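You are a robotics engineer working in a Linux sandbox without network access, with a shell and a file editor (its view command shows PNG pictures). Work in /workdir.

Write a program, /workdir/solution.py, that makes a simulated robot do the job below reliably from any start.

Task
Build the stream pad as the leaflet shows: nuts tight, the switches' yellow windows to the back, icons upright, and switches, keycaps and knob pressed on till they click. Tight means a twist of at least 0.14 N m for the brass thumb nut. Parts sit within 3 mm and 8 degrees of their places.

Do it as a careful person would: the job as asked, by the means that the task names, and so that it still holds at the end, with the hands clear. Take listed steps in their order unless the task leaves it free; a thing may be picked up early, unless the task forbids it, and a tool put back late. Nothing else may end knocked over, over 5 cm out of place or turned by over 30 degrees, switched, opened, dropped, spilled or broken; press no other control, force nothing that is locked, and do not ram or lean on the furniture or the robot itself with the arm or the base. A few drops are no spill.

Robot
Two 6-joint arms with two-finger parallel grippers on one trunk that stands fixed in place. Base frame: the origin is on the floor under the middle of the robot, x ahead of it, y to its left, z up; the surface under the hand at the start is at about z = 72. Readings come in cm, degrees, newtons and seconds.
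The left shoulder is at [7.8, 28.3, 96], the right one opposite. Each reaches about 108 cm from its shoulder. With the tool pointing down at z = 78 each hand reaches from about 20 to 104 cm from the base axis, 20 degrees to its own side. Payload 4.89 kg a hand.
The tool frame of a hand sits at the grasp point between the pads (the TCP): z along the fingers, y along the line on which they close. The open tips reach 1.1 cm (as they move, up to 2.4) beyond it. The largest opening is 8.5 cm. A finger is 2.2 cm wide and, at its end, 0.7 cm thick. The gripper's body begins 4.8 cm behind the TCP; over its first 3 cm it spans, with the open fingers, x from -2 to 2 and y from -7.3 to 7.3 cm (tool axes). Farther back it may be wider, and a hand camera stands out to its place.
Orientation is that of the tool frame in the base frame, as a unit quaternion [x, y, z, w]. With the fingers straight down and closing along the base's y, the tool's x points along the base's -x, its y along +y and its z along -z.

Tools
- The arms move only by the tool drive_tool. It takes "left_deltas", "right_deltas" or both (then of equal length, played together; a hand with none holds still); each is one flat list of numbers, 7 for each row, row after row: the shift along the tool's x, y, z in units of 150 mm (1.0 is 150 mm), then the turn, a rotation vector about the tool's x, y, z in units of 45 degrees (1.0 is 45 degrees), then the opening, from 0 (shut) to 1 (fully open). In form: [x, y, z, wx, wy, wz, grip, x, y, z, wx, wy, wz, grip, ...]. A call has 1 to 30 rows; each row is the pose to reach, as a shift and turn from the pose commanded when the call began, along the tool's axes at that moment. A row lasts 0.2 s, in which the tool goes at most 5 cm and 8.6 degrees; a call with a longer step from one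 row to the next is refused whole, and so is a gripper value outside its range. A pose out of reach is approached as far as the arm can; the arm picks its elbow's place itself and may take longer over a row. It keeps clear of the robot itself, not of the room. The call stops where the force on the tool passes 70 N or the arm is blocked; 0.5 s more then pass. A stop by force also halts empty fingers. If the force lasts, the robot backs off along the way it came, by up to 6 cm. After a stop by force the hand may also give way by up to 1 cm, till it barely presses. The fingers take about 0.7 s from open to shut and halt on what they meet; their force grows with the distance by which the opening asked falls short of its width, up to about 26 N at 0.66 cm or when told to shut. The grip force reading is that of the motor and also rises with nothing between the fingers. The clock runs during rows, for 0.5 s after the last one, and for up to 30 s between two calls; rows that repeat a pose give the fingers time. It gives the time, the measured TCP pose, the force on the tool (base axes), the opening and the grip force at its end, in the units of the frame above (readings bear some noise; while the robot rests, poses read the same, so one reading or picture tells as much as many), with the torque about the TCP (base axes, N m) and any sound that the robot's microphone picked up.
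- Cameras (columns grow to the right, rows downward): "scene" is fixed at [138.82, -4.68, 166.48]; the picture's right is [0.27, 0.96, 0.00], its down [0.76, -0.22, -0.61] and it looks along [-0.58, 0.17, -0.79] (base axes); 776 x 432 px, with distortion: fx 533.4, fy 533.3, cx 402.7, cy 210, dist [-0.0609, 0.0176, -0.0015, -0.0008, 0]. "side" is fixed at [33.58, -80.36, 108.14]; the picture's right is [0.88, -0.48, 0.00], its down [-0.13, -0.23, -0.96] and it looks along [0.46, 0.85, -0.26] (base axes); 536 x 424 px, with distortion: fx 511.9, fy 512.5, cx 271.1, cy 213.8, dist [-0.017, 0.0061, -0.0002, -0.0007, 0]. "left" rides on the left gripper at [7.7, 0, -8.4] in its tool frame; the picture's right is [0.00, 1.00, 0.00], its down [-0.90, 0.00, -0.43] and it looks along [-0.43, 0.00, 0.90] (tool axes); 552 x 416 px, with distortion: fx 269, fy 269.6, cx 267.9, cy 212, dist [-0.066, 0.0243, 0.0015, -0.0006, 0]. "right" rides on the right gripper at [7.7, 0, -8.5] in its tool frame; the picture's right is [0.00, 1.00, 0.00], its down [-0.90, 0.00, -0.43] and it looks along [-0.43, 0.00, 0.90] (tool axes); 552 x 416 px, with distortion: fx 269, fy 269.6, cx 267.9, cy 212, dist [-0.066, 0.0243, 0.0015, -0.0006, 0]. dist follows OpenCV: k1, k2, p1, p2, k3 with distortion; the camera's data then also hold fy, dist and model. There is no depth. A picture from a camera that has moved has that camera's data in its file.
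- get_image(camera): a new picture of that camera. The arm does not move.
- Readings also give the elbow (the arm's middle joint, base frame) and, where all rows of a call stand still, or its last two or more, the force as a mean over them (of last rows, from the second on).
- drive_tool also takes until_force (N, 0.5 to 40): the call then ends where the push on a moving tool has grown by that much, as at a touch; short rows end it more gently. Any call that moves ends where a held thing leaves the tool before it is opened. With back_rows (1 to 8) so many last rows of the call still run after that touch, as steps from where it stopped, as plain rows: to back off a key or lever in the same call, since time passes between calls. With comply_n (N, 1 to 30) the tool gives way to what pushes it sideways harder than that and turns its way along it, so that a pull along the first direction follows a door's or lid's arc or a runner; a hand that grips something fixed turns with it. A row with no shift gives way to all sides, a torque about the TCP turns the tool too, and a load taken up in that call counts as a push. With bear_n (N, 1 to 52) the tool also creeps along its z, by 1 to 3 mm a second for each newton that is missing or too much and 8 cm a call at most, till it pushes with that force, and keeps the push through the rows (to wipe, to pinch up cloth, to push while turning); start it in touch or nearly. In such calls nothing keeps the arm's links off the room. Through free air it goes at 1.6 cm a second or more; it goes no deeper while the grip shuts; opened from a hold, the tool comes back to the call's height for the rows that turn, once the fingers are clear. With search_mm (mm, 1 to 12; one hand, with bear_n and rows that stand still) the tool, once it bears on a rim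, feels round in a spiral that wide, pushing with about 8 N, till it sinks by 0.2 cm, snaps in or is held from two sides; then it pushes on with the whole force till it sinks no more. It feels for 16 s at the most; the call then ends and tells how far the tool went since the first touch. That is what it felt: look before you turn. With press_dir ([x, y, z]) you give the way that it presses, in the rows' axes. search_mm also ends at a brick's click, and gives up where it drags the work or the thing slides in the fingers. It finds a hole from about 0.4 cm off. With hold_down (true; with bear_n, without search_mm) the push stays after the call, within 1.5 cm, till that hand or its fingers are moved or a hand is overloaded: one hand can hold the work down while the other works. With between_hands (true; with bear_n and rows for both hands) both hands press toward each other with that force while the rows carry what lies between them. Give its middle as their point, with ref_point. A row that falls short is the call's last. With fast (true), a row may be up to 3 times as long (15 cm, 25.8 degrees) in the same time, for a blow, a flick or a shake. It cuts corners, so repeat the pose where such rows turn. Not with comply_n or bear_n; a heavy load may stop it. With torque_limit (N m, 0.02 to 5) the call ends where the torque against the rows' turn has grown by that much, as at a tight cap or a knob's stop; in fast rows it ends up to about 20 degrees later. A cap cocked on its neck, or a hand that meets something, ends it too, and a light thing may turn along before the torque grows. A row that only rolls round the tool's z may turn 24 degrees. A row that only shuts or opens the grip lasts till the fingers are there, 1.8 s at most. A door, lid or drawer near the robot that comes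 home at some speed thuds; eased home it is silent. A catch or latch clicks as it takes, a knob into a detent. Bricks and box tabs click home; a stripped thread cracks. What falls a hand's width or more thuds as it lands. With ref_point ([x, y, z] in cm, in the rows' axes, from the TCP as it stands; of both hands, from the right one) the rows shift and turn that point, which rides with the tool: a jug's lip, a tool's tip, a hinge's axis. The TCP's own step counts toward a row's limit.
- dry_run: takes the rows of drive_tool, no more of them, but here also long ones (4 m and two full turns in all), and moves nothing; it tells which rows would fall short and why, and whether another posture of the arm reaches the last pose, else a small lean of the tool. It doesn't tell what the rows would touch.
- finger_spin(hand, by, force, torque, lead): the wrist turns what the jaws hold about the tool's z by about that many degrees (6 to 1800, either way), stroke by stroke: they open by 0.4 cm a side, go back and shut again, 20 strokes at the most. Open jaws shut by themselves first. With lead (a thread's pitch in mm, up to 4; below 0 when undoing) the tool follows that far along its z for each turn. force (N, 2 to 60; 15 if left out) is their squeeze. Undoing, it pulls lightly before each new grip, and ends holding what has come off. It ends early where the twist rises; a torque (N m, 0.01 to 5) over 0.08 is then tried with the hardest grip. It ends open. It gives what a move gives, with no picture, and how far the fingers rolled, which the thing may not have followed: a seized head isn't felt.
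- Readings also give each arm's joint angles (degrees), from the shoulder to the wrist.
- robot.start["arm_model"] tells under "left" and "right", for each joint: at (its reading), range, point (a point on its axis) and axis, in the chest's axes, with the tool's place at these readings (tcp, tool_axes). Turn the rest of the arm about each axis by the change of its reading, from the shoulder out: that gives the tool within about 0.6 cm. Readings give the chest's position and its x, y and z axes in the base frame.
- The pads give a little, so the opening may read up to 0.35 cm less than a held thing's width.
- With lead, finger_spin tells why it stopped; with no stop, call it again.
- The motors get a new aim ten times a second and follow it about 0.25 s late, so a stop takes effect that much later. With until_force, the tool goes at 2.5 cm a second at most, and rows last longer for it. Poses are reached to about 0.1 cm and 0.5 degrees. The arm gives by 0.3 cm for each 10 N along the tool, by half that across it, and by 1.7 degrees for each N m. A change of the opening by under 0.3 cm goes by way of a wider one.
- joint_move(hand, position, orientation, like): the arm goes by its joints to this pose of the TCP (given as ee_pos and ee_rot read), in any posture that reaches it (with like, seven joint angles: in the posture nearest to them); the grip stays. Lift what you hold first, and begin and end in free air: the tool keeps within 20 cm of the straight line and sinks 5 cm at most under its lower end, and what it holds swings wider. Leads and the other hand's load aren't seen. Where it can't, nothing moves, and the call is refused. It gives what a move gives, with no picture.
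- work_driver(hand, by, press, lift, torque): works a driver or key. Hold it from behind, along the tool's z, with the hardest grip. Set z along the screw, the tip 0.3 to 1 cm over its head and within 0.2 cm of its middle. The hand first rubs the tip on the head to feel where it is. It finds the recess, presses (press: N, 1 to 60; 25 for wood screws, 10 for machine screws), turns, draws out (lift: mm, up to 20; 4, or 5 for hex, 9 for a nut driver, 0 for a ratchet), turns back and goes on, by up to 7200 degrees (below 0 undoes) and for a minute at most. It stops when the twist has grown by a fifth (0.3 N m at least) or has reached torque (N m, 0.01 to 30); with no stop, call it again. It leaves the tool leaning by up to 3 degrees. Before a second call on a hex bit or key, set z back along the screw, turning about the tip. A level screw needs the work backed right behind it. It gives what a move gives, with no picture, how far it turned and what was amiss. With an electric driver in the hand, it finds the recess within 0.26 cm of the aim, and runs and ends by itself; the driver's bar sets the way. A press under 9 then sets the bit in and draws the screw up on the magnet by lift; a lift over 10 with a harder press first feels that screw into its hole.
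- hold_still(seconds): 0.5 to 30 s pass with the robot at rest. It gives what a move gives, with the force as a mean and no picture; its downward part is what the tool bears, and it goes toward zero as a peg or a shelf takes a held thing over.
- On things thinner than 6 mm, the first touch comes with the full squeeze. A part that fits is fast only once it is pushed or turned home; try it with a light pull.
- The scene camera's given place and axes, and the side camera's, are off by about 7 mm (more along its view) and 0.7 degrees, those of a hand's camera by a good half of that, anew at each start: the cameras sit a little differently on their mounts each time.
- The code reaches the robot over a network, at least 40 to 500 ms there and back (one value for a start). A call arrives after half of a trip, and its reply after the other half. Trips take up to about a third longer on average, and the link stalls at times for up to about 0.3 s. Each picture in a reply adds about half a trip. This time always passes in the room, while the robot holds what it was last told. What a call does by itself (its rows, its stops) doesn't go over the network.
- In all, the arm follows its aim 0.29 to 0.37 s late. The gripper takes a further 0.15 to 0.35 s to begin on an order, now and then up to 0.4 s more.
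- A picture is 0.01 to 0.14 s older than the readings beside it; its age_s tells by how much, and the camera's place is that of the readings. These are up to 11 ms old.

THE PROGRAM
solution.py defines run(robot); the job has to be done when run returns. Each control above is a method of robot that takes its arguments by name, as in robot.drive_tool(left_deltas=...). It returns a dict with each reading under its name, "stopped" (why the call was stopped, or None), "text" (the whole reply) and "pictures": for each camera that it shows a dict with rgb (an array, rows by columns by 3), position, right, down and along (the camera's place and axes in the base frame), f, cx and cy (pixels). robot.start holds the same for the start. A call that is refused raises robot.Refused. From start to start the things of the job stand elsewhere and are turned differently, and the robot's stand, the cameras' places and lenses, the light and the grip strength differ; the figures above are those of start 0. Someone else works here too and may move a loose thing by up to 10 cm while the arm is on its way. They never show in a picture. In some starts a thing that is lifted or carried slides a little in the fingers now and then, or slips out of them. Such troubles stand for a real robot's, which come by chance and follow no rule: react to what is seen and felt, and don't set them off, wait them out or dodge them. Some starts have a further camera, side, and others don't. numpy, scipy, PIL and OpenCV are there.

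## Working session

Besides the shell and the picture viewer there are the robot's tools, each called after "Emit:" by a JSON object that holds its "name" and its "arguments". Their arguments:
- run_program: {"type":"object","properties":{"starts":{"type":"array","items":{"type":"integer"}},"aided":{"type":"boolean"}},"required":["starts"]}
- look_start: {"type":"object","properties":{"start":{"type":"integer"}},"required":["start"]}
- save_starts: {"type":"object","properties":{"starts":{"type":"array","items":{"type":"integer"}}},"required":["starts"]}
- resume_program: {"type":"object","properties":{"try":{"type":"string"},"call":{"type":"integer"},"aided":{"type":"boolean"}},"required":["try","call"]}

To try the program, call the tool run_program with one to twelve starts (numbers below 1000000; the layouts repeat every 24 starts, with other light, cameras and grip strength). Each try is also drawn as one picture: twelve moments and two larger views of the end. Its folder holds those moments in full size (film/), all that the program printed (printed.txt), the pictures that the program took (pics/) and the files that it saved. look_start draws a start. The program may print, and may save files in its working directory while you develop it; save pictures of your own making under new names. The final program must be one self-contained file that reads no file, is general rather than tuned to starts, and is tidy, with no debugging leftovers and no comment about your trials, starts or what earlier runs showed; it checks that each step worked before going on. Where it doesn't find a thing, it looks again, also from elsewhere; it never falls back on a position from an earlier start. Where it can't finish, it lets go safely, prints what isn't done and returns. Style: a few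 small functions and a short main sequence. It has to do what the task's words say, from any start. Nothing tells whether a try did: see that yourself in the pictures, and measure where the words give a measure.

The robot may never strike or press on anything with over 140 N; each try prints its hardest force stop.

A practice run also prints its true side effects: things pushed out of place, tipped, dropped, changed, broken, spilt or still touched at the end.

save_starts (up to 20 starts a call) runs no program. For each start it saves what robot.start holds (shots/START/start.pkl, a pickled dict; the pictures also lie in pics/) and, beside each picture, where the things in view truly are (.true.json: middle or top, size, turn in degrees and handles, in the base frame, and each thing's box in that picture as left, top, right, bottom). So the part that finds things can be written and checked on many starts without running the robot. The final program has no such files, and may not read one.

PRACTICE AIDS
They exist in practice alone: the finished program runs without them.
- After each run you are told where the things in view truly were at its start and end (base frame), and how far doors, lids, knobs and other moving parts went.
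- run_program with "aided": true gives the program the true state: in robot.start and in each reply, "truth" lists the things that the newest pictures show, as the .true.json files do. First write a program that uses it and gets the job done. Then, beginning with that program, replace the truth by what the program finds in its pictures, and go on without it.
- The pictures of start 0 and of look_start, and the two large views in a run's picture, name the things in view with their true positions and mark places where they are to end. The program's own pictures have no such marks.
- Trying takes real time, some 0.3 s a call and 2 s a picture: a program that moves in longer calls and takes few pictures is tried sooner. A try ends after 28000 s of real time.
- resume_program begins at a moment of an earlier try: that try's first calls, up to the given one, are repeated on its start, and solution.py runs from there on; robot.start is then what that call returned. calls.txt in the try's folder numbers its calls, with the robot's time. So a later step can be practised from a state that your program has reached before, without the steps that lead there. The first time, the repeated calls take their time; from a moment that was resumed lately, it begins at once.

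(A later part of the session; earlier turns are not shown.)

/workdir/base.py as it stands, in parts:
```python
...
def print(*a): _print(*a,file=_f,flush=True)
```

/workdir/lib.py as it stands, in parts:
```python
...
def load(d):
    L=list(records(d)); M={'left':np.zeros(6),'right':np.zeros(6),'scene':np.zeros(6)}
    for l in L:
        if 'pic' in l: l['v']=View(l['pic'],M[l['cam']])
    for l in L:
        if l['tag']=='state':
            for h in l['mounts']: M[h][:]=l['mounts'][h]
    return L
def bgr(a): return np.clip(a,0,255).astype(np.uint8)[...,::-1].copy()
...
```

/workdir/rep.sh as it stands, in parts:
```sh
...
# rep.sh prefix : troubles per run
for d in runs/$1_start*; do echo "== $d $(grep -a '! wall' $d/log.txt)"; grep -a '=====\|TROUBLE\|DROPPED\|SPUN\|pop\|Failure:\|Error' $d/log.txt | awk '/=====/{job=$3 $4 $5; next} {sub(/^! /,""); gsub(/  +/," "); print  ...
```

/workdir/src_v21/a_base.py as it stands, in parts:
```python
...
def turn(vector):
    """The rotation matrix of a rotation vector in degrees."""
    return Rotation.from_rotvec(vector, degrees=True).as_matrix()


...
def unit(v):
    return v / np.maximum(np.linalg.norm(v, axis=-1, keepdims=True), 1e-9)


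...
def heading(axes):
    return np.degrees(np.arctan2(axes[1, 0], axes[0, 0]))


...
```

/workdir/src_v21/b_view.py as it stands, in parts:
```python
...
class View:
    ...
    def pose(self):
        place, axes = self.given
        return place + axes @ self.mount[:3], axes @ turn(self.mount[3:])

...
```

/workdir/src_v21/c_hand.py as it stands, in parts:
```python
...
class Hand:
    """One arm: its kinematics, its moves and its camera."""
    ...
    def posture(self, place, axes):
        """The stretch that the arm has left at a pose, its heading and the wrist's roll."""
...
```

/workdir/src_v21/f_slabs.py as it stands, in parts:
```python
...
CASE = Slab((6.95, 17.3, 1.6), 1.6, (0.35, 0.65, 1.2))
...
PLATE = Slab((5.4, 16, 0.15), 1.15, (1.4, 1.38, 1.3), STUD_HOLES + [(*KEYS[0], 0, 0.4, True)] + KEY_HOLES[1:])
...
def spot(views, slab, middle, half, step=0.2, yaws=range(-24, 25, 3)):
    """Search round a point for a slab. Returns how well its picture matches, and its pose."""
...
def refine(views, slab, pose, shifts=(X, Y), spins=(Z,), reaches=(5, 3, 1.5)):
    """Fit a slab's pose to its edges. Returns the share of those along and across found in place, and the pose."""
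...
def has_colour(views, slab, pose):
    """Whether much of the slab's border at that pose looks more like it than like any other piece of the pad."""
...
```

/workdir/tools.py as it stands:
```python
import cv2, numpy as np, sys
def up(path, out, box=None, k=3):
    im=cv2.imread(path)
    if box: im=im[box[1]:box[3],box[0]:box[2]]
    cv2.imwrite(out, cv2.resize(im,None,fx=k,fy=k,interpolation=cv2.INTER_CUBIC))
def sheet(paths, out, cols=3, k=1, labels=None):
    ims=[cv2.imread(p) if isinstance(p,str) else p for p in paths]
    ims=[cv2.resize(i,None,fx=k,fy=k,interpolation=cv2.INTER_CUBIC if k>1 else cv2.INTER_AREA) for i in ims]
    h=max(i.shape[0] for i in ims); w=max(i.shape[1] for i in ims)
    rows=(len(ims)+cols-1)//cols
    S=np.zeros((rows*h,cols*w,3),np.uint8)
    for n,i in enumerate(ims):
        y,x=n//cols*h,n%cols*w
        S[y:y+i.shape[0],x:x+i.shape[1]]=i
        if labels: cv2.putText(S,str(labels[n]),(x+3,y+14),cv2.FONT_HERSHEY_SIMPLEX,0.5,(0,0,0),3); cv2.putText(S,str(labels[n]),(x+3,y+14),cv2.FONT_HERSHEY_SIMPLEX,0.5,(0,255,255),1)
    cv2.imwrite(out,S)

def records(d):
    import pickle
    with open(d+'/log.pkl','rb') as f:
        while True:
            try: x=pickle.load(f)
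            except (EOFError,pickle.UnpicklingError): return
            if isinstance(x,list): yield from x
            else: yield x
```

```bash
cd /workdir && for s in 13 19 49 50; do echo == $s; grep -a 'SPUN\|sits [^sk]\|straightened\|raised\|TROUBLE the .* sit' runs/027_start$s/log.txt | awk '/SPUN/{p=1} p{print} /TROUBLE/{p=0}' | head -32 | cut -c1-110; done
```

```text
== 13
! SPUN orange -19
! sits orange 2.40 [-0. -0.  0.] 19.1
! straightened [-0.03 -0.01  0.06] 1.56 [ 0.9 -0.8  0.3] unlatched 1
! sits orange 2.51 [-0.  0.  0.] 19.6
! straightened [-0.02 -0.06  0.02] 1.59 [-0.3 -0.1  0.9] unlatched 1
! sits orange 2.57 [-0.05 -0.02  0.  ] 19.2
! straightened [0.06 0.02 0.07] 1.61 [ 0.4 -0.2  0.1] unlatched 1
! sits orange 2.49 [-0.03 -0.02  0.  ] 19.2
! straightened [ 0.03 -0.06  0.02] 1.64 [0.4 0.  1.1] unlatched 1
! sits orange 2.52 [ 0.   -0.02  0.  ] 20.5
! straightened [ 0.02 -0.06  0.07] 1.68 [ 0.7 -1.1 -0.2] unlatched 1
! TROUBLE the orange doesn't sit right [77.27 12.78 82.25] 
! SPUN pink -17
! sits pink 3.16 [0.04 0.06 0.  ] 17.9
! straightened [-0.03  0.09  0.06] 1.61 [-0.2  0.   0.4] unlatched 1
! sits pink 3.17 [-0.02  0.03  0.  ] 16.0
! straightened [ 0.03  0.01 -0.02] 1.63 [ 0.2 -0.5  0.1] unlatched 1
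! sits pink 3.12 [0.04 0.03 0.  ] 15.7
! straightened [0.06 0.03 0.01] 1.6 [-0.9 -0.5 -0.1] unlatched 1
! sits pink 3.14 [0.05 0.04 0.  ] 13.8
! straightened [ 0.01 -0.01  0.01] 1.67 [0.3 0.  0.4] unlatched 1
! sits pink 3.16 [0.05 0.04 0.  ] 13.7
! straightened [ 0.03  0.06 -0.  ] 1.61 [-0.4 -0.4  1.9] unlatched 1
! TROUBLE the pink doesn't sit right [74.96  7.97 82.17] 
== 19
! SPUN yellow -8
! sits yellow 3.03 [0.01 0.01 0.  ] 9.5
! straightened [-0.03  0.01  0.02] 1.64 [-0.3  0.1  0.1] unlatched 1
! sits yellow 3.03 [0. 0. 0.] 9.4
! straightened [0.   0.01 0.02] 1.64 [-0.5  0.4  0.3] unlatched 1
! sits yellow 3.06 [0.01 0.01 0.  ] 9.2
! straightened [-0.01 -0.02  0.12] 1.63 [-0.2  0.4 -0.2] unlatched 1
! sits yellow 3.05 [0.01 0.01 0.  ] 9.3
! straightened [-0.01  0.02 -0.01] 1.63 [ 0.  -0.4  0.1] unlatched 1
! sits yellow 3.04 [0.   0.01 0.  ] 9.1
! straightened [ 0.02 -0.01 -0.02] 1.67 [-1.  -0.3  0. ] unlatched 1
! TROUBLE the yellow doesn't sit right [71.9  -4.65 82.1 ] 
! SPUN yellow -19
! sits yellow 3.02 [-0.03  0.01  0.  ] 18.5
! straightened [-0.07 -0.02  0.01] 1.59 [ 0.4 -0.7  1.1] unlatched 1
! sits yellow 3.04 [-0.01  0.02  0.  ] 17.9
! straightened [ 0.   -0.03  0.  ] 1.63 [-1.   0.6  2.2] unlatched 1
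! sits yellow 3.01 [-0.01 -0.01  0.  ] 16.0
! straightened [-0.02  0.07 -0.03] 1.63 [0.5 0.5 1.7] unlatched 1
! sits yellow 3.06 [0.   0.02 0.  ] 16.2
! straightened [ 0.01 -0.01  0.04] 1.63 [-0.1  0.7  0.5] unlatched 1
! sits yellow 3.02 [0. 0. 0.] 14.6
! straightened [0.01 0.02 0.01] 1.66 [ 0.2  0.3 -0.6] unlatched 1
! TROUBLE the yellow doesn't sit right [71.96 -4.64 82.22] 
! SPUN red -17
! sits red 2.77 [-0.05 -0.01  0.  ] 15.1
! straightened [0.01 0.01 0.04] 1.56 [ 0.1 -0.7  0.4] unlatched 1
! sits red 2.75 [-0.05  0.01  0.  ] 15.5
! straightened [ 0.01  0.01 -0.01] 1.64 [0.5 0.8 2.5] unlatched 1
! sits red 2.74 [-0.06 -0.01  0.  ] 15.1
! straightened [ 0.04 -0.01  0.01] 1.61 [ 0.1 -0.1  0.1] unlatched 1
! sits red 2.74 [-0.05 -0.04  0.  ] 14.1
== 49
! SPUN orange 8
! sits orange 3.10 [0.03 0.   0.  ] 8.0
! straightened [-0.02 -0.04  0.1 ] 1.63 [-0.1 -0.4  0.3] unlatched 1
! sits orange 3.07 [0.01 0.01 0.  ] 8.7
! straightened [ 0.06 -0.02 -0.14] 1.68 [-0.1  1.4  0.2] unlatched 1
! sits orange 3.07 [ 0. -0.  0.] 1.5
! sits red 2.88 [-0.03 -0.04  0.  ] 0.3
! sits purple 3.08 [-0.02  0.01  0.  ] 0.7
! sits green 2.96 [ 0.03 -0.02  0.  ] 0.3
! raised -0.07 ->  0.13
! sits blue 3.09 [0.03 0.01 0.  ] 2.3
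! SPUN pink -17
! sits pink 3.31 [0.02 0.02 0.  ] 17.2
! straightened [ 0.01 -0.01  0.02] 1.68 [0. 0. 0.] unlatched 1
! sits pink 3.27 [0.02 0.02 0.  ] 16.1
! straightened [-0.03  0.05  0.02] 1.66 [ 0.2 -0.3  0.8] unlatched 1
! sits pink 3.23 [-0.02  0.    0.  ] 15.3
! straightened [-0.01  0.03  0.02] 1.68 [-0.2  1.2 -0.5] unlatched 1
! sits pink 3.28 [-0.03 -0.    0.  ] 15.1
! straightened [-0.01  0.05 -0.06] 1.58 [ 0.6 -0.1  0.3] unlatched 0
! sits pink 3.05 [-0.    0.06  0.  ] 13.4
! straightened [ 0.07 -0.06  0.  ] 1.61 [-0.4  0.6 -0.1] unlatched 0
! TROUBLE the pink doesn't sit right [74.97  8.03 82.09] 
== 50
! SPUN red 7
! sits red 2.88 [-0.03 -0.01  0.  ] 7.1
! straightened [-0.04  0.02 -0.01] 1.68 [0.7 0.5 0.8] unlatched 1
! sits red 2.92 [-0.02 -0.01  0.  ] 7.6
! straightened [ 0.04 -0.03  0.01] 1.63 [-0.8  0.   0.1] unlatched 1
! sits red 2.91 [-0.03 -0.01  0.  ] 7.1
! straightened [ 0.07 -0.03  0.01] 1.59 [-0.2  0.9 -0.3] unlatched 1
! sits red 2.83 [-0.04 -0.01  0.  ] 7.9
! straightened [-0.02 -0.02 -0.01] 1.58 [-0.4  0.3 -0.2] unlatched 1
! sits red 2.93 [-0.03 -0.03  0.  ] 7.3
! straightened [ 0.08 -0.06  0.06] 1.66 [-0.5 -0.2 -0.3] unlatched 1
! TROUBLE the red doesn't sit right [77.14  4.97 82.39] 
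! SPUN blue 10
! sits blue 3.16 [0.05 0.01 0.  ] 10.6
! straightened [0.05 0.03 0.  ] 1.66 [0.  0.1 0.2] unlatched 1
! sits blue 3.17 [0.05 0.02 0.  ] 11.4
! straightened [ 0.02 -0.02  0.04] 1.66 [ 0.1  0.3 -0.7] unlatched 1
! sits blue 3.19 [0.05 0.   0.  ] 10.7
! straightened [ 0.02 -0.01 -0.01] 1.59 [ 0.8 -0.7  1.1] unlatched 1
! sits blue 3.20 [0.05 0.01 0.  ] 10.9
! straightened [-0.05  0.1  -0.01] 1.59 [ 0.5 -0.7  0.2] unlatched 1
! sits blue 3.12 [0.03 0.03 0.  ] 10.4
! straightened [-0.   -0.06 -0.02] 1.64 [-0.5 -0.5  0.3] unlatched 1
! TROUBLE the blue doesn't sit right [74.66  2.56 82.29] 
```

```bash
cd /workdir && grep -ah 'SPUN\|sits [^sk]\|=====' runs/027_start*/log.txt | awk '/=====/{s=0} /SPUN/{s=1} /sits/{if(!s && $3!="nut") print ($NF<1.5?"<1.5":($NF<3?"<3":$3 $NF))}' | sort | uniq -c; grep -a -n 'TROUBLE' runs/027_start52/log.txt | head -4 | cut -c1-60; awk '/===== switch \(-1.2, -1.2/{p=1} p' runs/027_start52/log.txt | grep -a '!' | head -60 | cut -c1-210
```

```text
     74 <1.5
      5 <3
274:! TROUBLE it slipped out of the fingers [58.69 17.3  77.
541:! TROUBLE it slipped out of the fingers [69.83  5.22 78.
543:! TROUBLE right hand: stopped in row 2 (right hand): the
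595:! TROUBLE a piece of the pad isn't to be seen [81.62 -2.
! ===== switch (-1.2, -1.2)
! checkpoint 413
415 ! r t880  [ 67.11 -11.27  80.15] F [ 0.   0.6 -0.4] w 8.49 
! found switch [ 66.38 -10.76  73.66] tilt 0 yaw -38 score 2.2
419 ! r t885  [ 66.32 -10.86  79.03] F [0.7 0.4 0.1] w 2.9 
422 ! r t888 {'until_force': 4} [ 66.36 -10.82  76.1 ] F [-1.   0.3  0.2] w 2.9 
425 ! r t892  [ 66.41 -10.91  76.01] F [-0.9 -0.2  0.3] w 1.39 
! hold -0.10 0.40 0.40
! pad 0.61 [0.01 0.03 0.  ] 0.83
433 ! r t900 {'until_force': 5} [69.93  5.16 78.24] F [-0.3 -1.8  2.2] w 0.91 STOP
! height [ 0.03 -0.08  0.46] 3
434 ! r t903 {'bear_n': 10, 'search_mm': 3} [69.84  5.13 78.26] F [-4.3 -2.9  3.1] w 0.39 STOP the right tool went since the first touch: [-0.06, -0.03, 0.04] heard: snap stops so far: 1, the hardest at 70 N st
! trouble while holding
! TROUBLE it slipped out of the fingers [69.83  5.22 78.3 ] 
435 ! r t905  [69.88  5.19 82.61] F [ 0.3  1.  -0.3] w 0.0 STOP stops so far: 1, the hardest at 70 N stopped in row 2 (right hand): the held thing left the tool; the commanded pose is now the measured one
! TROUBLE right hand: stopped in row 2 (right hand): the held thing left the tool; the commanded pose is now the measured one [69.87  5.28 82.65] 
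436 ! r t906  [69.89  5.2  82.82] F [ 0.2 -0.4 -0.7] w 0.0  stops so far: 1, the hardest at 70 N
437 ! r t908  [ 55.89 -50.4   97.74] F [ 0.3 -0.3 -0.2] w 0.0  stops so far: 1, the hardest at 70 N
438 ! l t911  [71.04  5.47 82.77] F [ 0.8 -0.9  0.1] w 8.47  stops so far: 1, the hardest at 70 N
440 ! l t914  [69.8   6.93 83.12] F [0.1 0.4 0.5] w 8.47  stops so far: 1, the hardest at 70 N
442 ! l t916  [71.95  7.33 83.12] F [-0.8 -0.1  0.9] w 8.47  stops so far: 1, the hardest at 70 N
! locate 0.0 [70.98  6.51 74.46] [ 0.    0.   -0.26]
444 ! l t918  [70.79  6.71 89.98] F [-0.1 -0.5  0.1] w 8.47  stops so far: 1, the hardest at 70 N
446 ! l t920  [71.25  6.67 89.87] F [ 0.1  0.9 -0.3] w 8.47  stops so far: 1, the hardest at 70 N
448 ! l t923  [70.77  6.38 89.96] F [-0.4  0.   1. ] w 8.47  stops so far: 1, the hardest at 70 N
! searched 0.0 [80.05 -5.43 74.46] [  0.     0.   -46.96]
450 ! l t926  [79.63 -6.85 83.13] F [-0.5 -0.1  0. ] w 8.47  stops so far: 1, the hardest at 70 N
452 ! l t928  [79.03 -4.89 83.18] F [-0.8  0.3  0.8] w 8.47  stops so far: 1, the hardest at 70 N
454 ! l t930  [81.07 -4.67 83.17] F [-0.2 -0.9  0.7] w 8.47  stops so far: 1, the hardest at 70 N
! locate 0.0 [79.96 -6.47 74.46] [  0.     0.   -42.68]
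456 ! l t932  [69.48  8.23 97.62] F [0.2 0.1 0.5] w 8.47  stops so far: 1, the hardest at 70 N
458 ! l t934  [72.5   8.2  97.74] F [-0.2  0.6 -0.5] w 8.47  stops so far: 1, the hardest at 70 N
460 ! l t937  [69.21  5.29 97.68] F [0.  0.4 0. ] w 8.47  stops so far: 1, the hardest at 70 N
! searched 0.0 [82.3  -4.   74.46] [  0.     0.   -42.48]
462 ! l t940  [79.94 -4.2  82.93] F [ 0.5 -0.2  0.2] w 8.47  stops so far: 1, the hardest at 70 N
464 ! l t942  [81.15 -3.45 83.1 ] F [ 0.   0.1 -1.1] w 8.47  stops so far: 1, the hardest at 70 N
466 ! l t944  [81.36 -1.88 82.93] F [-0.5 -0.5  0.6] w 8.47  stops so far: 1, the hardest at 70 N
! locate 0.0 [82.35 -4.06 74.46] [  0.     0.   -41.51]
468 ! l t947  [ 68.25   9.66 105.41] F [-0.2  0.1  1.2] w 8.47  stops so far: 1, the hardest at 70 N
470 ! l t949  [ 73.58   9.62 105.51] F [-0.5 -0.8  0.6] w 8.47  stops so far: 1, the hardest at 70 N
472 ! l t952  [ 67.53   4.35 105.42] F [-0.2  0.1  0.5] w 8.47  stops so far: 1, the hardest at 70 N
! searched 0.0 [82.65 -4.27 74.46] [  0.     0.   -37.53]
474 ! l t955  [80.15 -4.51 82.88] F [ 0.8 -0.2 -0.2] w 8.47  stops so far: 1, the hardest at 70 N
476 ! l t957  [81.58 -3.59 83.14] F [ 0.5  0.2 -0.7] w 8.47  stops so far: 1, the hardest at 70 N
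478 ! l t960  [81.6  -2.22 82.86] F [ 0.1  0.  -0.1] w 8.47  stops so far: 1, the hardest at 70 N
! locate 0.0 [83.18 -4.71 74.46] [  0.     0.   -31.82]
! TROUBLE a piece of the pad isn't to be seen [81.62 -2.16 82.8 ] 
480 ! l t963  [70.84  5.19 83.18] F [-1.  -0.8  0.1] w 8.47  stops so far: 1, the hardest at 70 N
482 ! l t965  [69.98  7.11 83.14] F [-0.4 -0.4  0.3] w 8.47  stops so far: 1, the hardest at 70 N
484 ! l t967  [71.94  7.36 83.14] F [ 1.  -0.3 -1. ] w 8.47  stops so far: 1, the hardest at 70 N
! locate 0.0 [71.    6.49 74.46] [ 0.    0.   -0.28]
486 ! l t969  [70.75  6.74 89.97] F [ 0.2 -0.3 -0.4] w 8.47  stops so far: 1, the hardest at 70 N
488 ! l t971  [71.28  6.67 89.88] F [0.9 0.1 0.6] w 8.47  stops so far: 1, the hardest at 70 N
490 ! l t974  [70.76  6.43 89.9 ] F [-0.1  0.3  0.3] w 8.47  stops so far: 1, the hardest at 70 N
! searched 0.0 [81.45 -2.09 74.46] [  0.    0.  -64.5]
492 ! l t976  [81.13 -3.56 83.14] F [-0.3 -0.3 -0.3] w 8.47  stops so far: 1, the hardest at 70 N
494 ! l t978  [80.38 -1.44 83.15] F [-0.5  0.3 -0.1] w 8.47  stops so far: 1, the hardest at 70 N
496 ! l t980  [82.38 -1.36 83.12] F [0.  0.2 0.1] w 8.47  stops so far: 1, the hardest at 70 N
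! locate 0.0 [81.35 -2.07 74.46] [  0.     0.   -62.76]
498 ! l t982  [69.63  8.2  97.71] F [ 0.5  0.  -0.3] w 8.47  stops so far: 1, the hardest at 70 N
```

```bash
cd /workdir && grep -a '^42[5-9]\|^43[0-5]' runs/027_start52/log.txt | cut -c1-420; cat > t51.py <<'EOF'
from lib import *
d=sys.argv[1]; ns=[int(x) for x in sys.argv[2].split(',')]
ims=[];lab=[]
for l in records(d):
    if 'pic' in l and l['n'] in ns: ims.append(bgr(l['pic']['rgb'])); lab.append(str(l['n']))
sheet(ims,'tmp/a.png',int(sys.argv[3]) if len(sys.argv)>3 else 3,1,lab)
EOF
python3 t51.py runs/027_start52 421,429,430,439,441,443
```

```text
425 ! r t892  [ 66.41 -10.91  76.01] F [-0.9 -0.2  0.3] w 1.39 
426   r t893  [ 66.34 -10.78  78.45] F [ 0.2 -0.1  0.3] w 1.39 
427   r t894  [ 66.35 -10.84  80.83] F [ 0.   0.2 -0.3] w 1.39 
428   r t895  [69.82  5.19 80.88] F [0.7 0.5 0.4] w 1.39 
429   r t896  [69.85  5.28 79.82] F [-0.2  0.9  0.5] w 1.39 
430 pic right
431   r t897  [69.98  5.18 78.57] F [ 0.7 -0.1 -0.3] w 1.39 
432   r t898  [69.87  5.25 78.58] F [ 0.3  0.3 -0.5] w 1.39 
433 ! r t900 {'until_force': 5} [69.93  5.16 78.24] F [-0.3 -1.8  2.2] w 0.91 STOP
434 ! r t903 {'bear_n': 10, 'search_mm': 3} [69.84  5.13 78.26] F [-4.3 -2.9  3.1] w 0.39 STOP the right tool went since the first touch: [-0.06, -0.03, 0.04] heard: snap stops so far: 1, the hardest at 70 N stopped in row 3 (right hand): the force on the tool passed its limit at 70 N (the readings are from after the stop); the commande
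435 ! r t905  [69.88  5.19 82.61] F [ 0.3  1.  -0.3] w 0.0 STOP stops so far: 1, the hardest at 70 N stopped in row 2 (right hand): the held thing left the tool; the commanded pose is now the measured one
```

View /workdir/tmp/a.png

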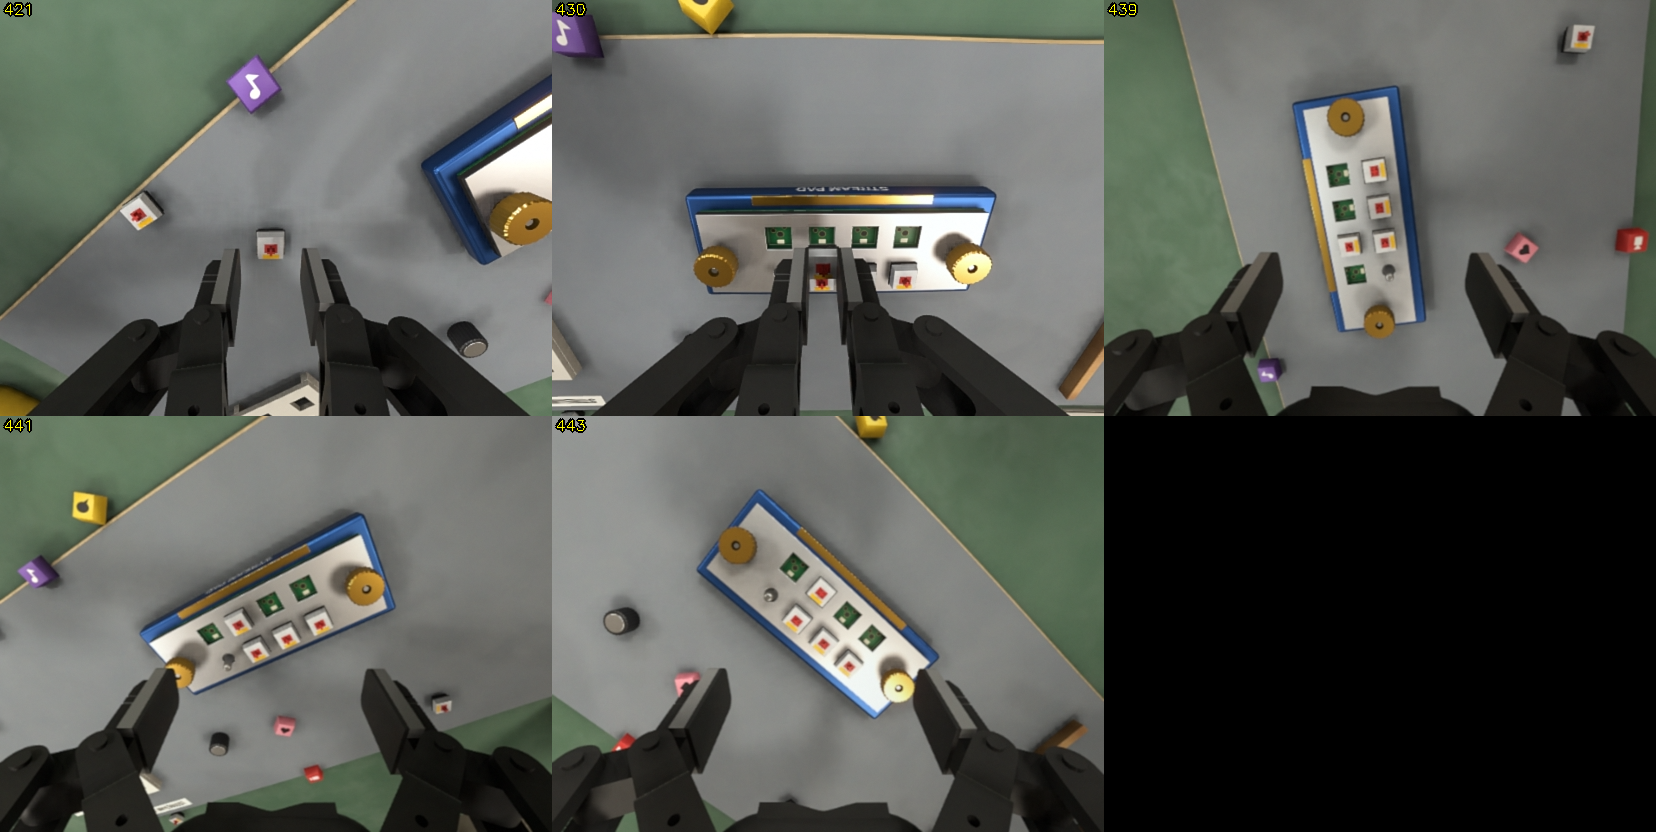

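```bash
cd /workdir && cat > t52.py <<'EOF'
from lib import *
L=load('runs/027_start52'); V=[l['v'] for l in L if 'v' in l and l['n'] in (439,441,443)]
c=[l for l in L if l['tag']=='check'][-1]; pose=c['poses']['CASE']; print(pose[0])
for reach in (4,9,14,20):
    sh,p=refine(V,CASE,pose,reaches=(reach,3,1.5)); print(reach,sh,p[0],heading(p[1]),has_colour(V,CASE,p))
for rs in ((14,7,3,1.5),(9,6,3,1.5)):
    sh,p=refine(V,CASE,pose,reaches=rs); print(rs,sh,p[0],heading(p[1]),has_colour(V,CASE,p))
for d,top in ((4,PLATE),(4,CASE)):
    m,p=spot(V,top,pose[0]+(top is PLATE)*.64*Z,top.half+d,.12); print('spot',m,p[0],heading(p[1]))
for ns in ((445,447,449),(457,459,461)):
  V=[l['v'] for l in L if 'v' in l and l['n'] in ns]
  for top in (PLATE,CASE):
    m,p=spot(V,top,pose[0],(22,22),.25,range(-60,61,5)); print('far spot',m,p[0],heading(p[1]))
EOF
OMP_NUM_THREADS=1 python3 t52.py; grep -ah '! locate' runs/027_start*/log.txt | awk '{print ($3<.2?"<.2":$3<.32?"<.32":$3<.4?"<.4":$3<.5?"<.5":">.5")}' | sort | uniq -c; grep -ah '! board' runs/027_start*/log.txt
```

```text
[71.02  6.52 74.46]
4 0.19547111097008835 [70.98  6.51 74.46] -0.2584571806048203 False
9 0.45210031320566824 [70.98  6.12 74.46] -0.2205798372585257 False
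14 0.21003040133729167 [70.75  6.17 74.46] 2.914773801447232 False
20 0.4421041201662719 [70.98  6.12 74.46] -0.18094258908884348 False
(14, 7, 3, 1.5) 0.20872351521645033 [70.74  6.17 74.46] 3.173730236273901 False
(9, 6, 3, 1.5) 0.44674982518387646 [70.98  6.12 74.46] -0.2182508461703656 False
spot 0.25567224621772766 [70.42  6.16 75.1 ] 0.0
spot 0.15899772942066193 [74.26  7.83 74.46] -9.0
far spot 0.2995101511478424 [81.09 -4.97 74.46] -45.00000000000001
far spot 0.22611293196678162 [75.7   5.61 74.46] -5.0
far spot 0.31002452969551086 [81.09 -4.97 74.46] -45.00000000000001
far spot 0.23023076355457306 [75.86  7.35 74.46] -5.0
     75 <.2
      5 <.32
      3 <.4
    112 <.5
    401 >.5
! board [80.78 11.42 72.81] [0.02 0.25 0.07] 0.0
! board [80.66 11.46 72.85] [-0.05  0.14  0.04] 0.0
! board [80.67  1.57 72.84] [-0.04  0.22  0.01] 0.0
! board [75.67 -3.61 72.78] [0.01 0.17 0.11] 0.0
! board [80.62  1.47 72.83] [0.04 0.13 0.02] 0.0
! board [80.63  1.59 72.82] [-0.08  0.15  0.06] 0.0
! board [80.68 11.53 72.86] [-0.05  0.18 -0.03] 0.0
! board [80.61  1.44 72.84] [-0.    0.13  0.06] 0.0
! board [85.75 -3.51 72.84] [-0.04  0.25  0.05] 0.0
! board [75.71  6.53 72.84] [-0.06  0.22  0.05] 0.0
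! board [75.69 -3.45 72.84] [-0.06  0.2   0.05] 0.0
! board [80.71  1.54 72.89] [-0.06  0.21 -0.04] 0.0
```

```bash
cd /workdir; awk '/DROPPED layer/{p=1} p' runs/027_start54/log.txt | grep -av 'pic left\|level' | sed -n 8,62p | cut -c1-150 | grep -a '!'; echo; grep -a -B5 -A3 'forearm' runs/027_start16/log.txt | head -14 | cut -c1-260
```

```text
! locate 0.0 [77.71  4.36 74.02] [ 0.    0.   -2.65]
! searched 0.76 [80.71  4.51 74.25] [-0.45 24.13 -1.34]
! locate 0.66 [80.74  4.53 74.25] [-0.42 24.13 -1.48]
160 ! l t216  [80.85  9.98 79.36] F [-0.5  0.8 -0.1] w 6.98 
! TROUBLE it has been moved [80.9  10.05 76.43] 
165 ! l t220  [80.75  9.88 79.24] F [-0.4 -1.1 -0.4] w 8.54 
! locate 0.12 [80.61  4.46 74.25] [-0.65 24.12 -0.4 ]
! searched 0.92 [83.64 12.93 73.04] [ 0.17 -0.75 -3.91]
! locate 0.87 [83.61 12.96 73.04] [ 0.17 -0.75 -3.9 ]
184 ! l t246  [83.57 12.91 77.65] F [-0.2 -0.6  0.2] w 7.03 
187 ! l t249 {'until_force': 4} [83.63 12.84 74.7 ] F [0.2 0.5 0.7] w 7.03 
189 ! l t252  [83.66 12.82 75.43] F [-2.6  1.3 14.8] w 0.0 
190 ! l t254  [83.68 12.8  75.48] F [-0.8  0.   3.6] w 0.99 
! TROUBLE the grip missed [83.59 12.9  77.58] 
192 ! l t258  [83.62 11.59 81.66] F [-0.5  0.1 -0.2] w 8.53 
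! locate 0.88 [83.6  12.97 73.04] [ 0.17 -0.75 -3.88]
198 ! l t264  [83.58 12.87 77.56] F [-0.7  0.3  0.4] w 7.02 
201 ! l t267 {'until_force': 4} [83.54 12.81 74.78] F [ 0.3  0.7 -0.1] w 7.02 
203 ! l t271  [83.65 12.88 75.43] F [-2.4  0.5 16.1] w 0.01 
204 ! l t274  [83.61 12.87 75.47] F [-0.9  0.2  3.9] w 1.0 
! TROUBLE the grip missed [83.67 13.01 77.54] 
206 ! l t278  [83.55 11.55 81.7 ] F [-0.8 -0.2  0.1] w 8.51 
! locate 0.91 [83.64 12.96 73.04] [ 0.17 -0.75 -3.81]
212 ! l t283  [83.63 12.91 77.6 ] F [ 1.  -0.2 -0.1] w 7.06 
215 ! l t286 {'until_force': 4} [83.68 12.83 74.7 ] F [-0.3 -1.2 -0.6] w 7.06 

! found yellow [97.28  1.21 72.76] tilt 143 yaw 1 score 2.8
! bring in left [-0.7   0.    2.59] 2.84 tool y z [ 0.04 -1.   -0.    0.83  0.03 -0.56] end 34.0 room 0.06
755 ! l t1598  [95.52  1.07 77.9 ] F [-0.1  0.   0.6] w 2.89 
756   l t1599  [95.54  1.06 76.69] F [-0.4  0.3 -0.1] w 2.89 
757 pic left
758 ! l t1602 {'until_force': 4} [95.7   1.11 76.02] F [ 0.   0.7 -0.7] w 2.89  the left forearm leant on something, up to 46 N hardest press of base, trunk or arm so far: 46 N
759 ! l t1603  [95.8   1.13 75.93] F [-0.1 -0.2 -0.3] w 2.89  the left forearm leant on something, up to 67 N hardest press of base, trunk or arm so far: 67 N
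760 ! l t1604  [95.81  1.27 75.72] F [-0.8  0.  -1.1] w 2.89 STOP the left forearm leant on something, up to 81 N hardest press of base, trunk or arm so far: 80 N stops so far: 1 stopped in row 1 (left hand): the arm was blocked (forearm on something outside);
! TROUBLE left hand: stopped in row 1 (left hand): the arm was blocked (forearm on something outside); the commanded pose is now the measured one [95.81  1.34 75.66] 
761 ! l t1607  [75.98  0.35 82.97] F [-0.3  0.3 -0.2] w 8.5  the left forearm leant on something, up to 64 N hardest press of base, trunk or arm so far: 80 N stops so far: 1
762 pic left
763 ! l t1609  [75.07  2.41 83.06] F [0.2 1.5 0.8] w 8.5  hardest press of base, trunk or arm so far: 80 N stops so far: 1
764 pic left
```

```bash
cd /workdir && awk '/DROPPED layer/{p=1} p' runs/027_start51/log.txt | grep -a '^!\|until_force\|w [0-5]\.' | grep -av 'level' | head -70 | cut -c1-150
```

```text
! DROPPED layer 0.44
! T [('pad circu', [81.3, -3.5, 75.4], 0, -95.0), ('plate foa', [81.3, -3.5, 74.8], 0, -95.0), ('switch pl', [87.0, 8.7, 74.2], 25, -96.0)]
! TROUBLE deliberate drop [87.05  8.8  81.06] 
! locate 0.89 [87.05  8.74 74.17] [ 0.85 24.27 -6.71]
157 ! l t227 {'until_force': 4} [87.03  8.7  74.72] F [-0.2 -0.2 -0.2] w 7.05 
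159 ! l t230  [87.03  8.72 75.3 ] F [-3.3  0.7 12. ] w 0.15 
160 ! l t232  [87.04  8.72 75.33] F [0.1 0.2 0.3] w 1.21 
161   l t233  [87.01  8.63 77.73] F [ 0.   0.5 -0.4] w 1.21 
! TROUBLE the grip missed [87.06  8.66 77.68] 
! locate 0.09 [87.12  8.85 74.17] [ 0.75 24.27 -6.26]
! searched 0.98 [85.39  8.89 74.41] [-9.27  1.31  1.73]
! locate 0.9 [85.39  8.86 74.41] [-9.27  1.31  1.68]
183 ! l t262 {'until_force': 4} [85.48  9.08 76.05] F [0.5 0.1 0.3] w 7.0 
185 ! l t265  [85.35  9.1  75.88] F [-0.3  0.6 -0.5] w 5.47 
186   l t266  [85.3   9.18 78.35] F [-0.3 -0.3  0. ] w 5.47 
187   l t268  [94.59 24.36 77.91] F [ 0.2  0.4 -1. ] w 5.47 
188 ! l t272 {'until_force': 3} [94.65 24.45 75.65] F [-0.9 -0.4  0.3] w 5.4 STOP
! locate 0.83 [94.69 24.47 74.01] [ 0.    0.   -0.61]
! locate 0.62 [81.34 -3.46 74.46] [ 0.    0.   -5.54]
207 ! l t296 {'until_force': 4} [94.54 24.43 75.77] F [ 0.1  0.3 -0.1] w 7.0 
209 ! l t299  [94.62 24.46 75.6 ] F [ 0.  -0.5 -0.9] w 5.41 
210   l t300  [94.54 24.4  78.25] F [-0.7  0.  -0.3] w 5.41 
211 ! l t303  [83.21  1.24 79.7 ] F [-0.3  0.  -1. ] w 0.76 STOP stopped in row 8 (left hand): the held thing left the tool; the commanded pose is now
! TROUBLE it slipped out of the fingers [83.27  1.27 79.62] 
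! locate 0.0 [83.27  1.15 74.01] [ 0.    0.   -5.43]
! searched 0.82 [86.52  3.55 74.21] [ 1.11 25.59 -5.89]
! locate 0.85 [86.5   3.61 74.21] [ 1.12 25.59 -5.95]
234 ! l t333 {'until_force': 4} [86.93  7.5  74.79] F [-0.5  0.4 -0.2] w 7.05 
236 ! l t336  [86.81  7.53 75.3 ] F [-5.8  0.2 13.2] w 0.15 
237 ! l t338  [86.81  7.52 75.32] F [-1.1  0.9  2.3] w 1.15 
238 ! l t339  [86.79  7.71 77.63] F [-0.1 -0.4 -0.5] w 1.21 
! TROUBLE the grip missed [86.85  7.75 77.57] 
! locate 0.74 [86.36  3.54 74.21] [ 0.93 25.59 -5.12]
248 ! l t352 {'until_force': 4} [86.68  7.53 74.77] F [0.4 0.3 0.3] w 7.06 
250 ! l t355  [86.74  7.47 75.29] F [-1.1  0.1 11.5] w 0.14 
251 ! l t357  [86.72  7.48 75.32] F [-0.6 -0.1  1.4] w 1.09 
252   l t358  [86.7   7.5  77.64] F [ 0.2 -1.2 -0.5] w 1.09 
! TROUBLE the grip missed [86.76  7.54 77.58] 
! locate 0.73 [86.25  3.33 74.21] [ 1.25 25.59 -6.52]
262 ! l t371 {'until_force': 4} [86.65  7.13 74.73] F [-0.7  0.6  0.9] w 7.0 
265 ! l t376  [86.65  7.2  75.3 ] F [-2.8  0.1 12.5] w 0.15 
266 ! l t378  [86.64  7.21 75.33] F [ 0.2 -0.1  0.9] w 1.2 
267   l t378  [86.65  7.34 77.57] F [ 0.  -0.5  0.3] w 1.2 
! TROUBLE the grip missed [86.7   7.36 77.51] 
! locate 0.8 [86.35  3.41 74.21] [ 1.1  25.59 -5.85]
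277 ! l t392 {'until_force': 4} [86.81  7.44 74.69] F [0.  0.6 0.3] w 7.05 
279 ! l t395  [86.67  7.36 75.28] F [-2.9  1.1 12.8] w 0.17 
280 ! l t398  [86.65  7.35 75.32] F [-0.1  0.   0.2] w 1.22 
281   l t398  [86.8   7.29 77.58] F [-0.3  0.   0.7] w 1.22 
! TROUBLE the grip missed [86.85  7.32 77.51] 
! locate 0.68 [85.26  3.37 74.77] [ 2.17 27.17 -2.29]
292 ! l t413 {'until_force': 4} [85.37  7.45 75.35] F [-0.2  0.1 -0.2] w 6.99 
294 ! l t416  [85.37  7.36 75.32] F [3.5 1.  2.9] w 0.16 
295 ! l t417  [85.28  7.28 75.35] F [0.6 0.2 3.4] w 1.2 
296   l t418  [85.54  7.21 78.14] F [-0.1  0.   0.4] w 1.2 
! TROUBLE the grip missed [85.59  7.23 78.08] 
! locate 0.0 [85.44  3.31 74.77] [ 2.61 27.14 -4.11]
! searched 0.39 [86.8   7.83 74.89] [20.8  64.46 26.66]
! locate 0.08 [86.71  8.3  74.89] [22.98 63.53 23.13]
! searched 0.45 [86.09  7.01 76.43] [14.2  68.41 15.55]
! locate 0.24 [85.75  7.92 75.65] [ 5.82 82.    1.3 ]
! searched 0.35 [86.28  7.96 76.12] [ 4.5  68.37 -0.45]
! locate 0.1 [86.3   8.46 76.12] [ 4.15 68.39  0.07]
! TROUBLE a piece of the pad isn't to be seen [87.15  8.87 84.78] 
! locate 0.0 [85.43  3.27 74.77] [ 2.61 27.14 -4.11]
! searched 0.4 [86.71  7.52 75.08] [13.89 65.65 16.11]
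! locate 0.07 [86.58  7.95 75.08] [16.52 64.92 11.99]
! searched 0.41 [86.36  7.07 75.68] [-0.1  68.03 -4.95]
! locate 0.08 [86.36  7.61 75.68] [-0.37 68.02 -4.55]
! searched 0.41 [86.53  7.66 75.35] [26.42 66.12 32.74]
```

```bash
cd /workdir && grep -a -A1 'DROPPED layer' runs/027_start{13,49,50}/log.txt | grep -a ' T ' | cut -c1-220; grep -ac 'leant' runs/02[47]_start*/log.txt | grep -v ':0'; cat > t53.py <<'EOF'
from lib import *
S=pickle.load(open('shots/0/start.pkl','rb')); m=S['arm_model']['left']
for p,a,t in zip(m['point'],m['axis'],m['at']): print(np.array(p),np.array(a),t)
print(m['tcp'])
L=load('runs/027_start16'); l=[l for l in L if l.get('n')==757 and 'pic' in l][0]; r=l['r']; print(r['left_joint angles'],r['left_elbow'],r['left_ee_pos'])
class R: start=S
h=Hand(R,'left'); print(h.span,h.offset,h.wrist,h.length,h.base)
place,axes=l['v'].tool; place=np.array([95.7,1.11,76.1])
w=place-h.length*axes[:,2]; _,pan,_=h.posture(place,axes); side=turn(pan*Z)[:,1]; link=unit(np.cross(axes[:,2],side))
print('wrist',w,'j5',w-h.wrist*link,'j4',w-h.wrist*link-h.offset*side,pan)
EOF
OMP_NUM_THREADS=1 python3 t53.py; ls runs/027_start16 runs/027_start16/film | head -30
```

```text
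runs/027_start16/log.txt:4
[ 6. 42.  0.] [ 0.  0. -1.] -7.35
[ 7.76 28.31  0.  ] [-0.13  0.99  0.  ] 20.34
[ 7.76 28.31  0.  ] [0. 0. 0.] 0.0
[20.74 43.19 39.85] [-0.13  0.99  0.  ] 83.22
[58.53 48.07 30.66] [ 0.13 -0.99  0.  ] 103.57
[60.16 35.47 30.66] [0.99 0.13 0.  ] 89.98
[70.08 36.75 20.66] [-0.  0.  1.] -7.37
[70.08, 36.74, 6.45]
[21.5, 78.8, 0.0, 45.6, 177.9, 109.8, -166.1] [44.57, 25.83, 104.17] [95.54, 1.06, 76.69]
81.69879770815862 -13.403518000000002 10.000368000000002 24.211603 [ 5.99 42.   95.99]
wrist [75.67  0.24 89.67] j5 [70.13  2.42 81.63] j4 [75.03 14.89 81.63] -21.438300689139446
runs/027_start16:
calls.txt
film
film.png
log.pkl
log.txt
pics
printed.txt
solution.py

runs/027_start16/film:
00_0s.png
01_47s.png
02_100s.png
03_168s.png
04_268s.png
05_515s.png
06_903s.png
07_1111s.png
08_1367s.png
09_1684s.png
10_2081s.png
11_2416s.png
```

```bash
cd /workdir && for s in 13 49 50; do grep -a '! T \[' runs/027_start$s/log.txt | cut -c1-200; done; for s in 13 16 24; do echo == $s; awk '/DROPPED layer|TROUBLE it slipped/{p=1} p' runs/027_start$s/log.txt | grep -a '^! loc\|^! sea\|until_force\|! l .*w [0-5]\.' | head -7 | cut -c1-120; done; grep -a 'leant' runs/027_start16/film/../printed.txt | head -3; cat runs/027_start16/printed.txt | head
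```

```text
! T [('pad circu', [74.0, 26.3, 76.1], 9, -91.0), ('plate foa', [80.7, 39.5, 74.1], 0, -90.0), ('switch pl', [89.7, 39.5, 74.0], 0, -90.0)]
! T [('pad circu', [76.1, 11.5, 75.4], 0, -90.0), ('plate foa', [76.3, 11.4, 74.8], 0, -90.0), ('switch pl', [85.4, 30.5, 73.7], 5, -90.0)]
! T [('pad circu', [76.2, 11.5, 75.4], 0, -90.0), ('plate foa', [80.7, 38.5, 74.1], 0, -90.0), ('switch pl', [89.7, 39.5, 74.0], 0, -90.0)]
! T [('pad circu', [76.2, 1.5, 75.4], 0, -90.0), ('plate foa', [78.5, 16.8, 74.5], 3, -91.0), ('switch pl', [89.7, 29.5, 74.0], 0, -90.0)]
== 13
! locate 0.94 [74.03 26.16 75.23] [-9.19  0.46 -1.21]
86 ! l t114 {'until_force': 4} [74.05 26.41 76.91] F [-0.7 -0.5 -0.5] w 7.05 
89 ! l t118  [73.93 26.41 76.73] F [0.2 0.  0.6] w 5.4 
92 ! l t124 {'until_force': 3} [71.87 39.46 75.52] F [0.1 0.5 1.8] w 5.4 STOP
! locate 0.9 [71.94 39.48 73.98] [0.   0.   0.07]
! locate 0.64 [76.2  11.45 74.44] [0.   0.   0.18]
110 ! l t145 {'until_force': 4} [71.86 39.42 75.7 ] F [-1.1  0.5 -0.3] w 7.05 
== 16
! locate 0.18 [76.2   2.39 73.98] [0.   0.   1.83]
! searched 0.93 [75.95  4.69 75.86] [ 9.1  -0.53  2.7 ]
! locate 0.89 [75.93  4.72 75.86] [ 9.1  -0.53  2.73]
97 ! l t161 {'until_force': 4} [75.94  4.5  77.51] F [ 0.  -0.3  0.5] w 6.98 
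99 ! l t165  [76.    4.43 77.4 ] F [ 0.1  0.3 -0.3] w 5.36 
104 ! l t175 {'until_force': 3} [71.85 29.65 75.86] F [ 0.4 -0.5  1.4] w 5.36 STOP
! locate 0.89 [71.84 29.76 73.98] [ 0.    0.   -0.48]
== 24
! locate 0.91 [71.81 29.59 73.99] [0.   0.   1.41]
! locate 0.68 [76.05  1.61 74.45] [0.   0.   0.75]
91 ! l t136 {'until_force': 4} [71.86 29.46 75.55] F [-1.   0.1 -0.2] w 7.07 
93 ! l t139  [71.86 29.45 75.59] F [-0.1  0.2  3. ] w 5.42 
102 ! l t152 {'until_force': 5} [76.18  1.45 76.54] F [0.6 0.5 0.3] w 5.42 STOP
! locate 0.75 [76.06  1.62 74.61] [0.   0.   0.65]
! locate 0.61 [80.63 29.6  74.18] [0.   0.   0.62]
```

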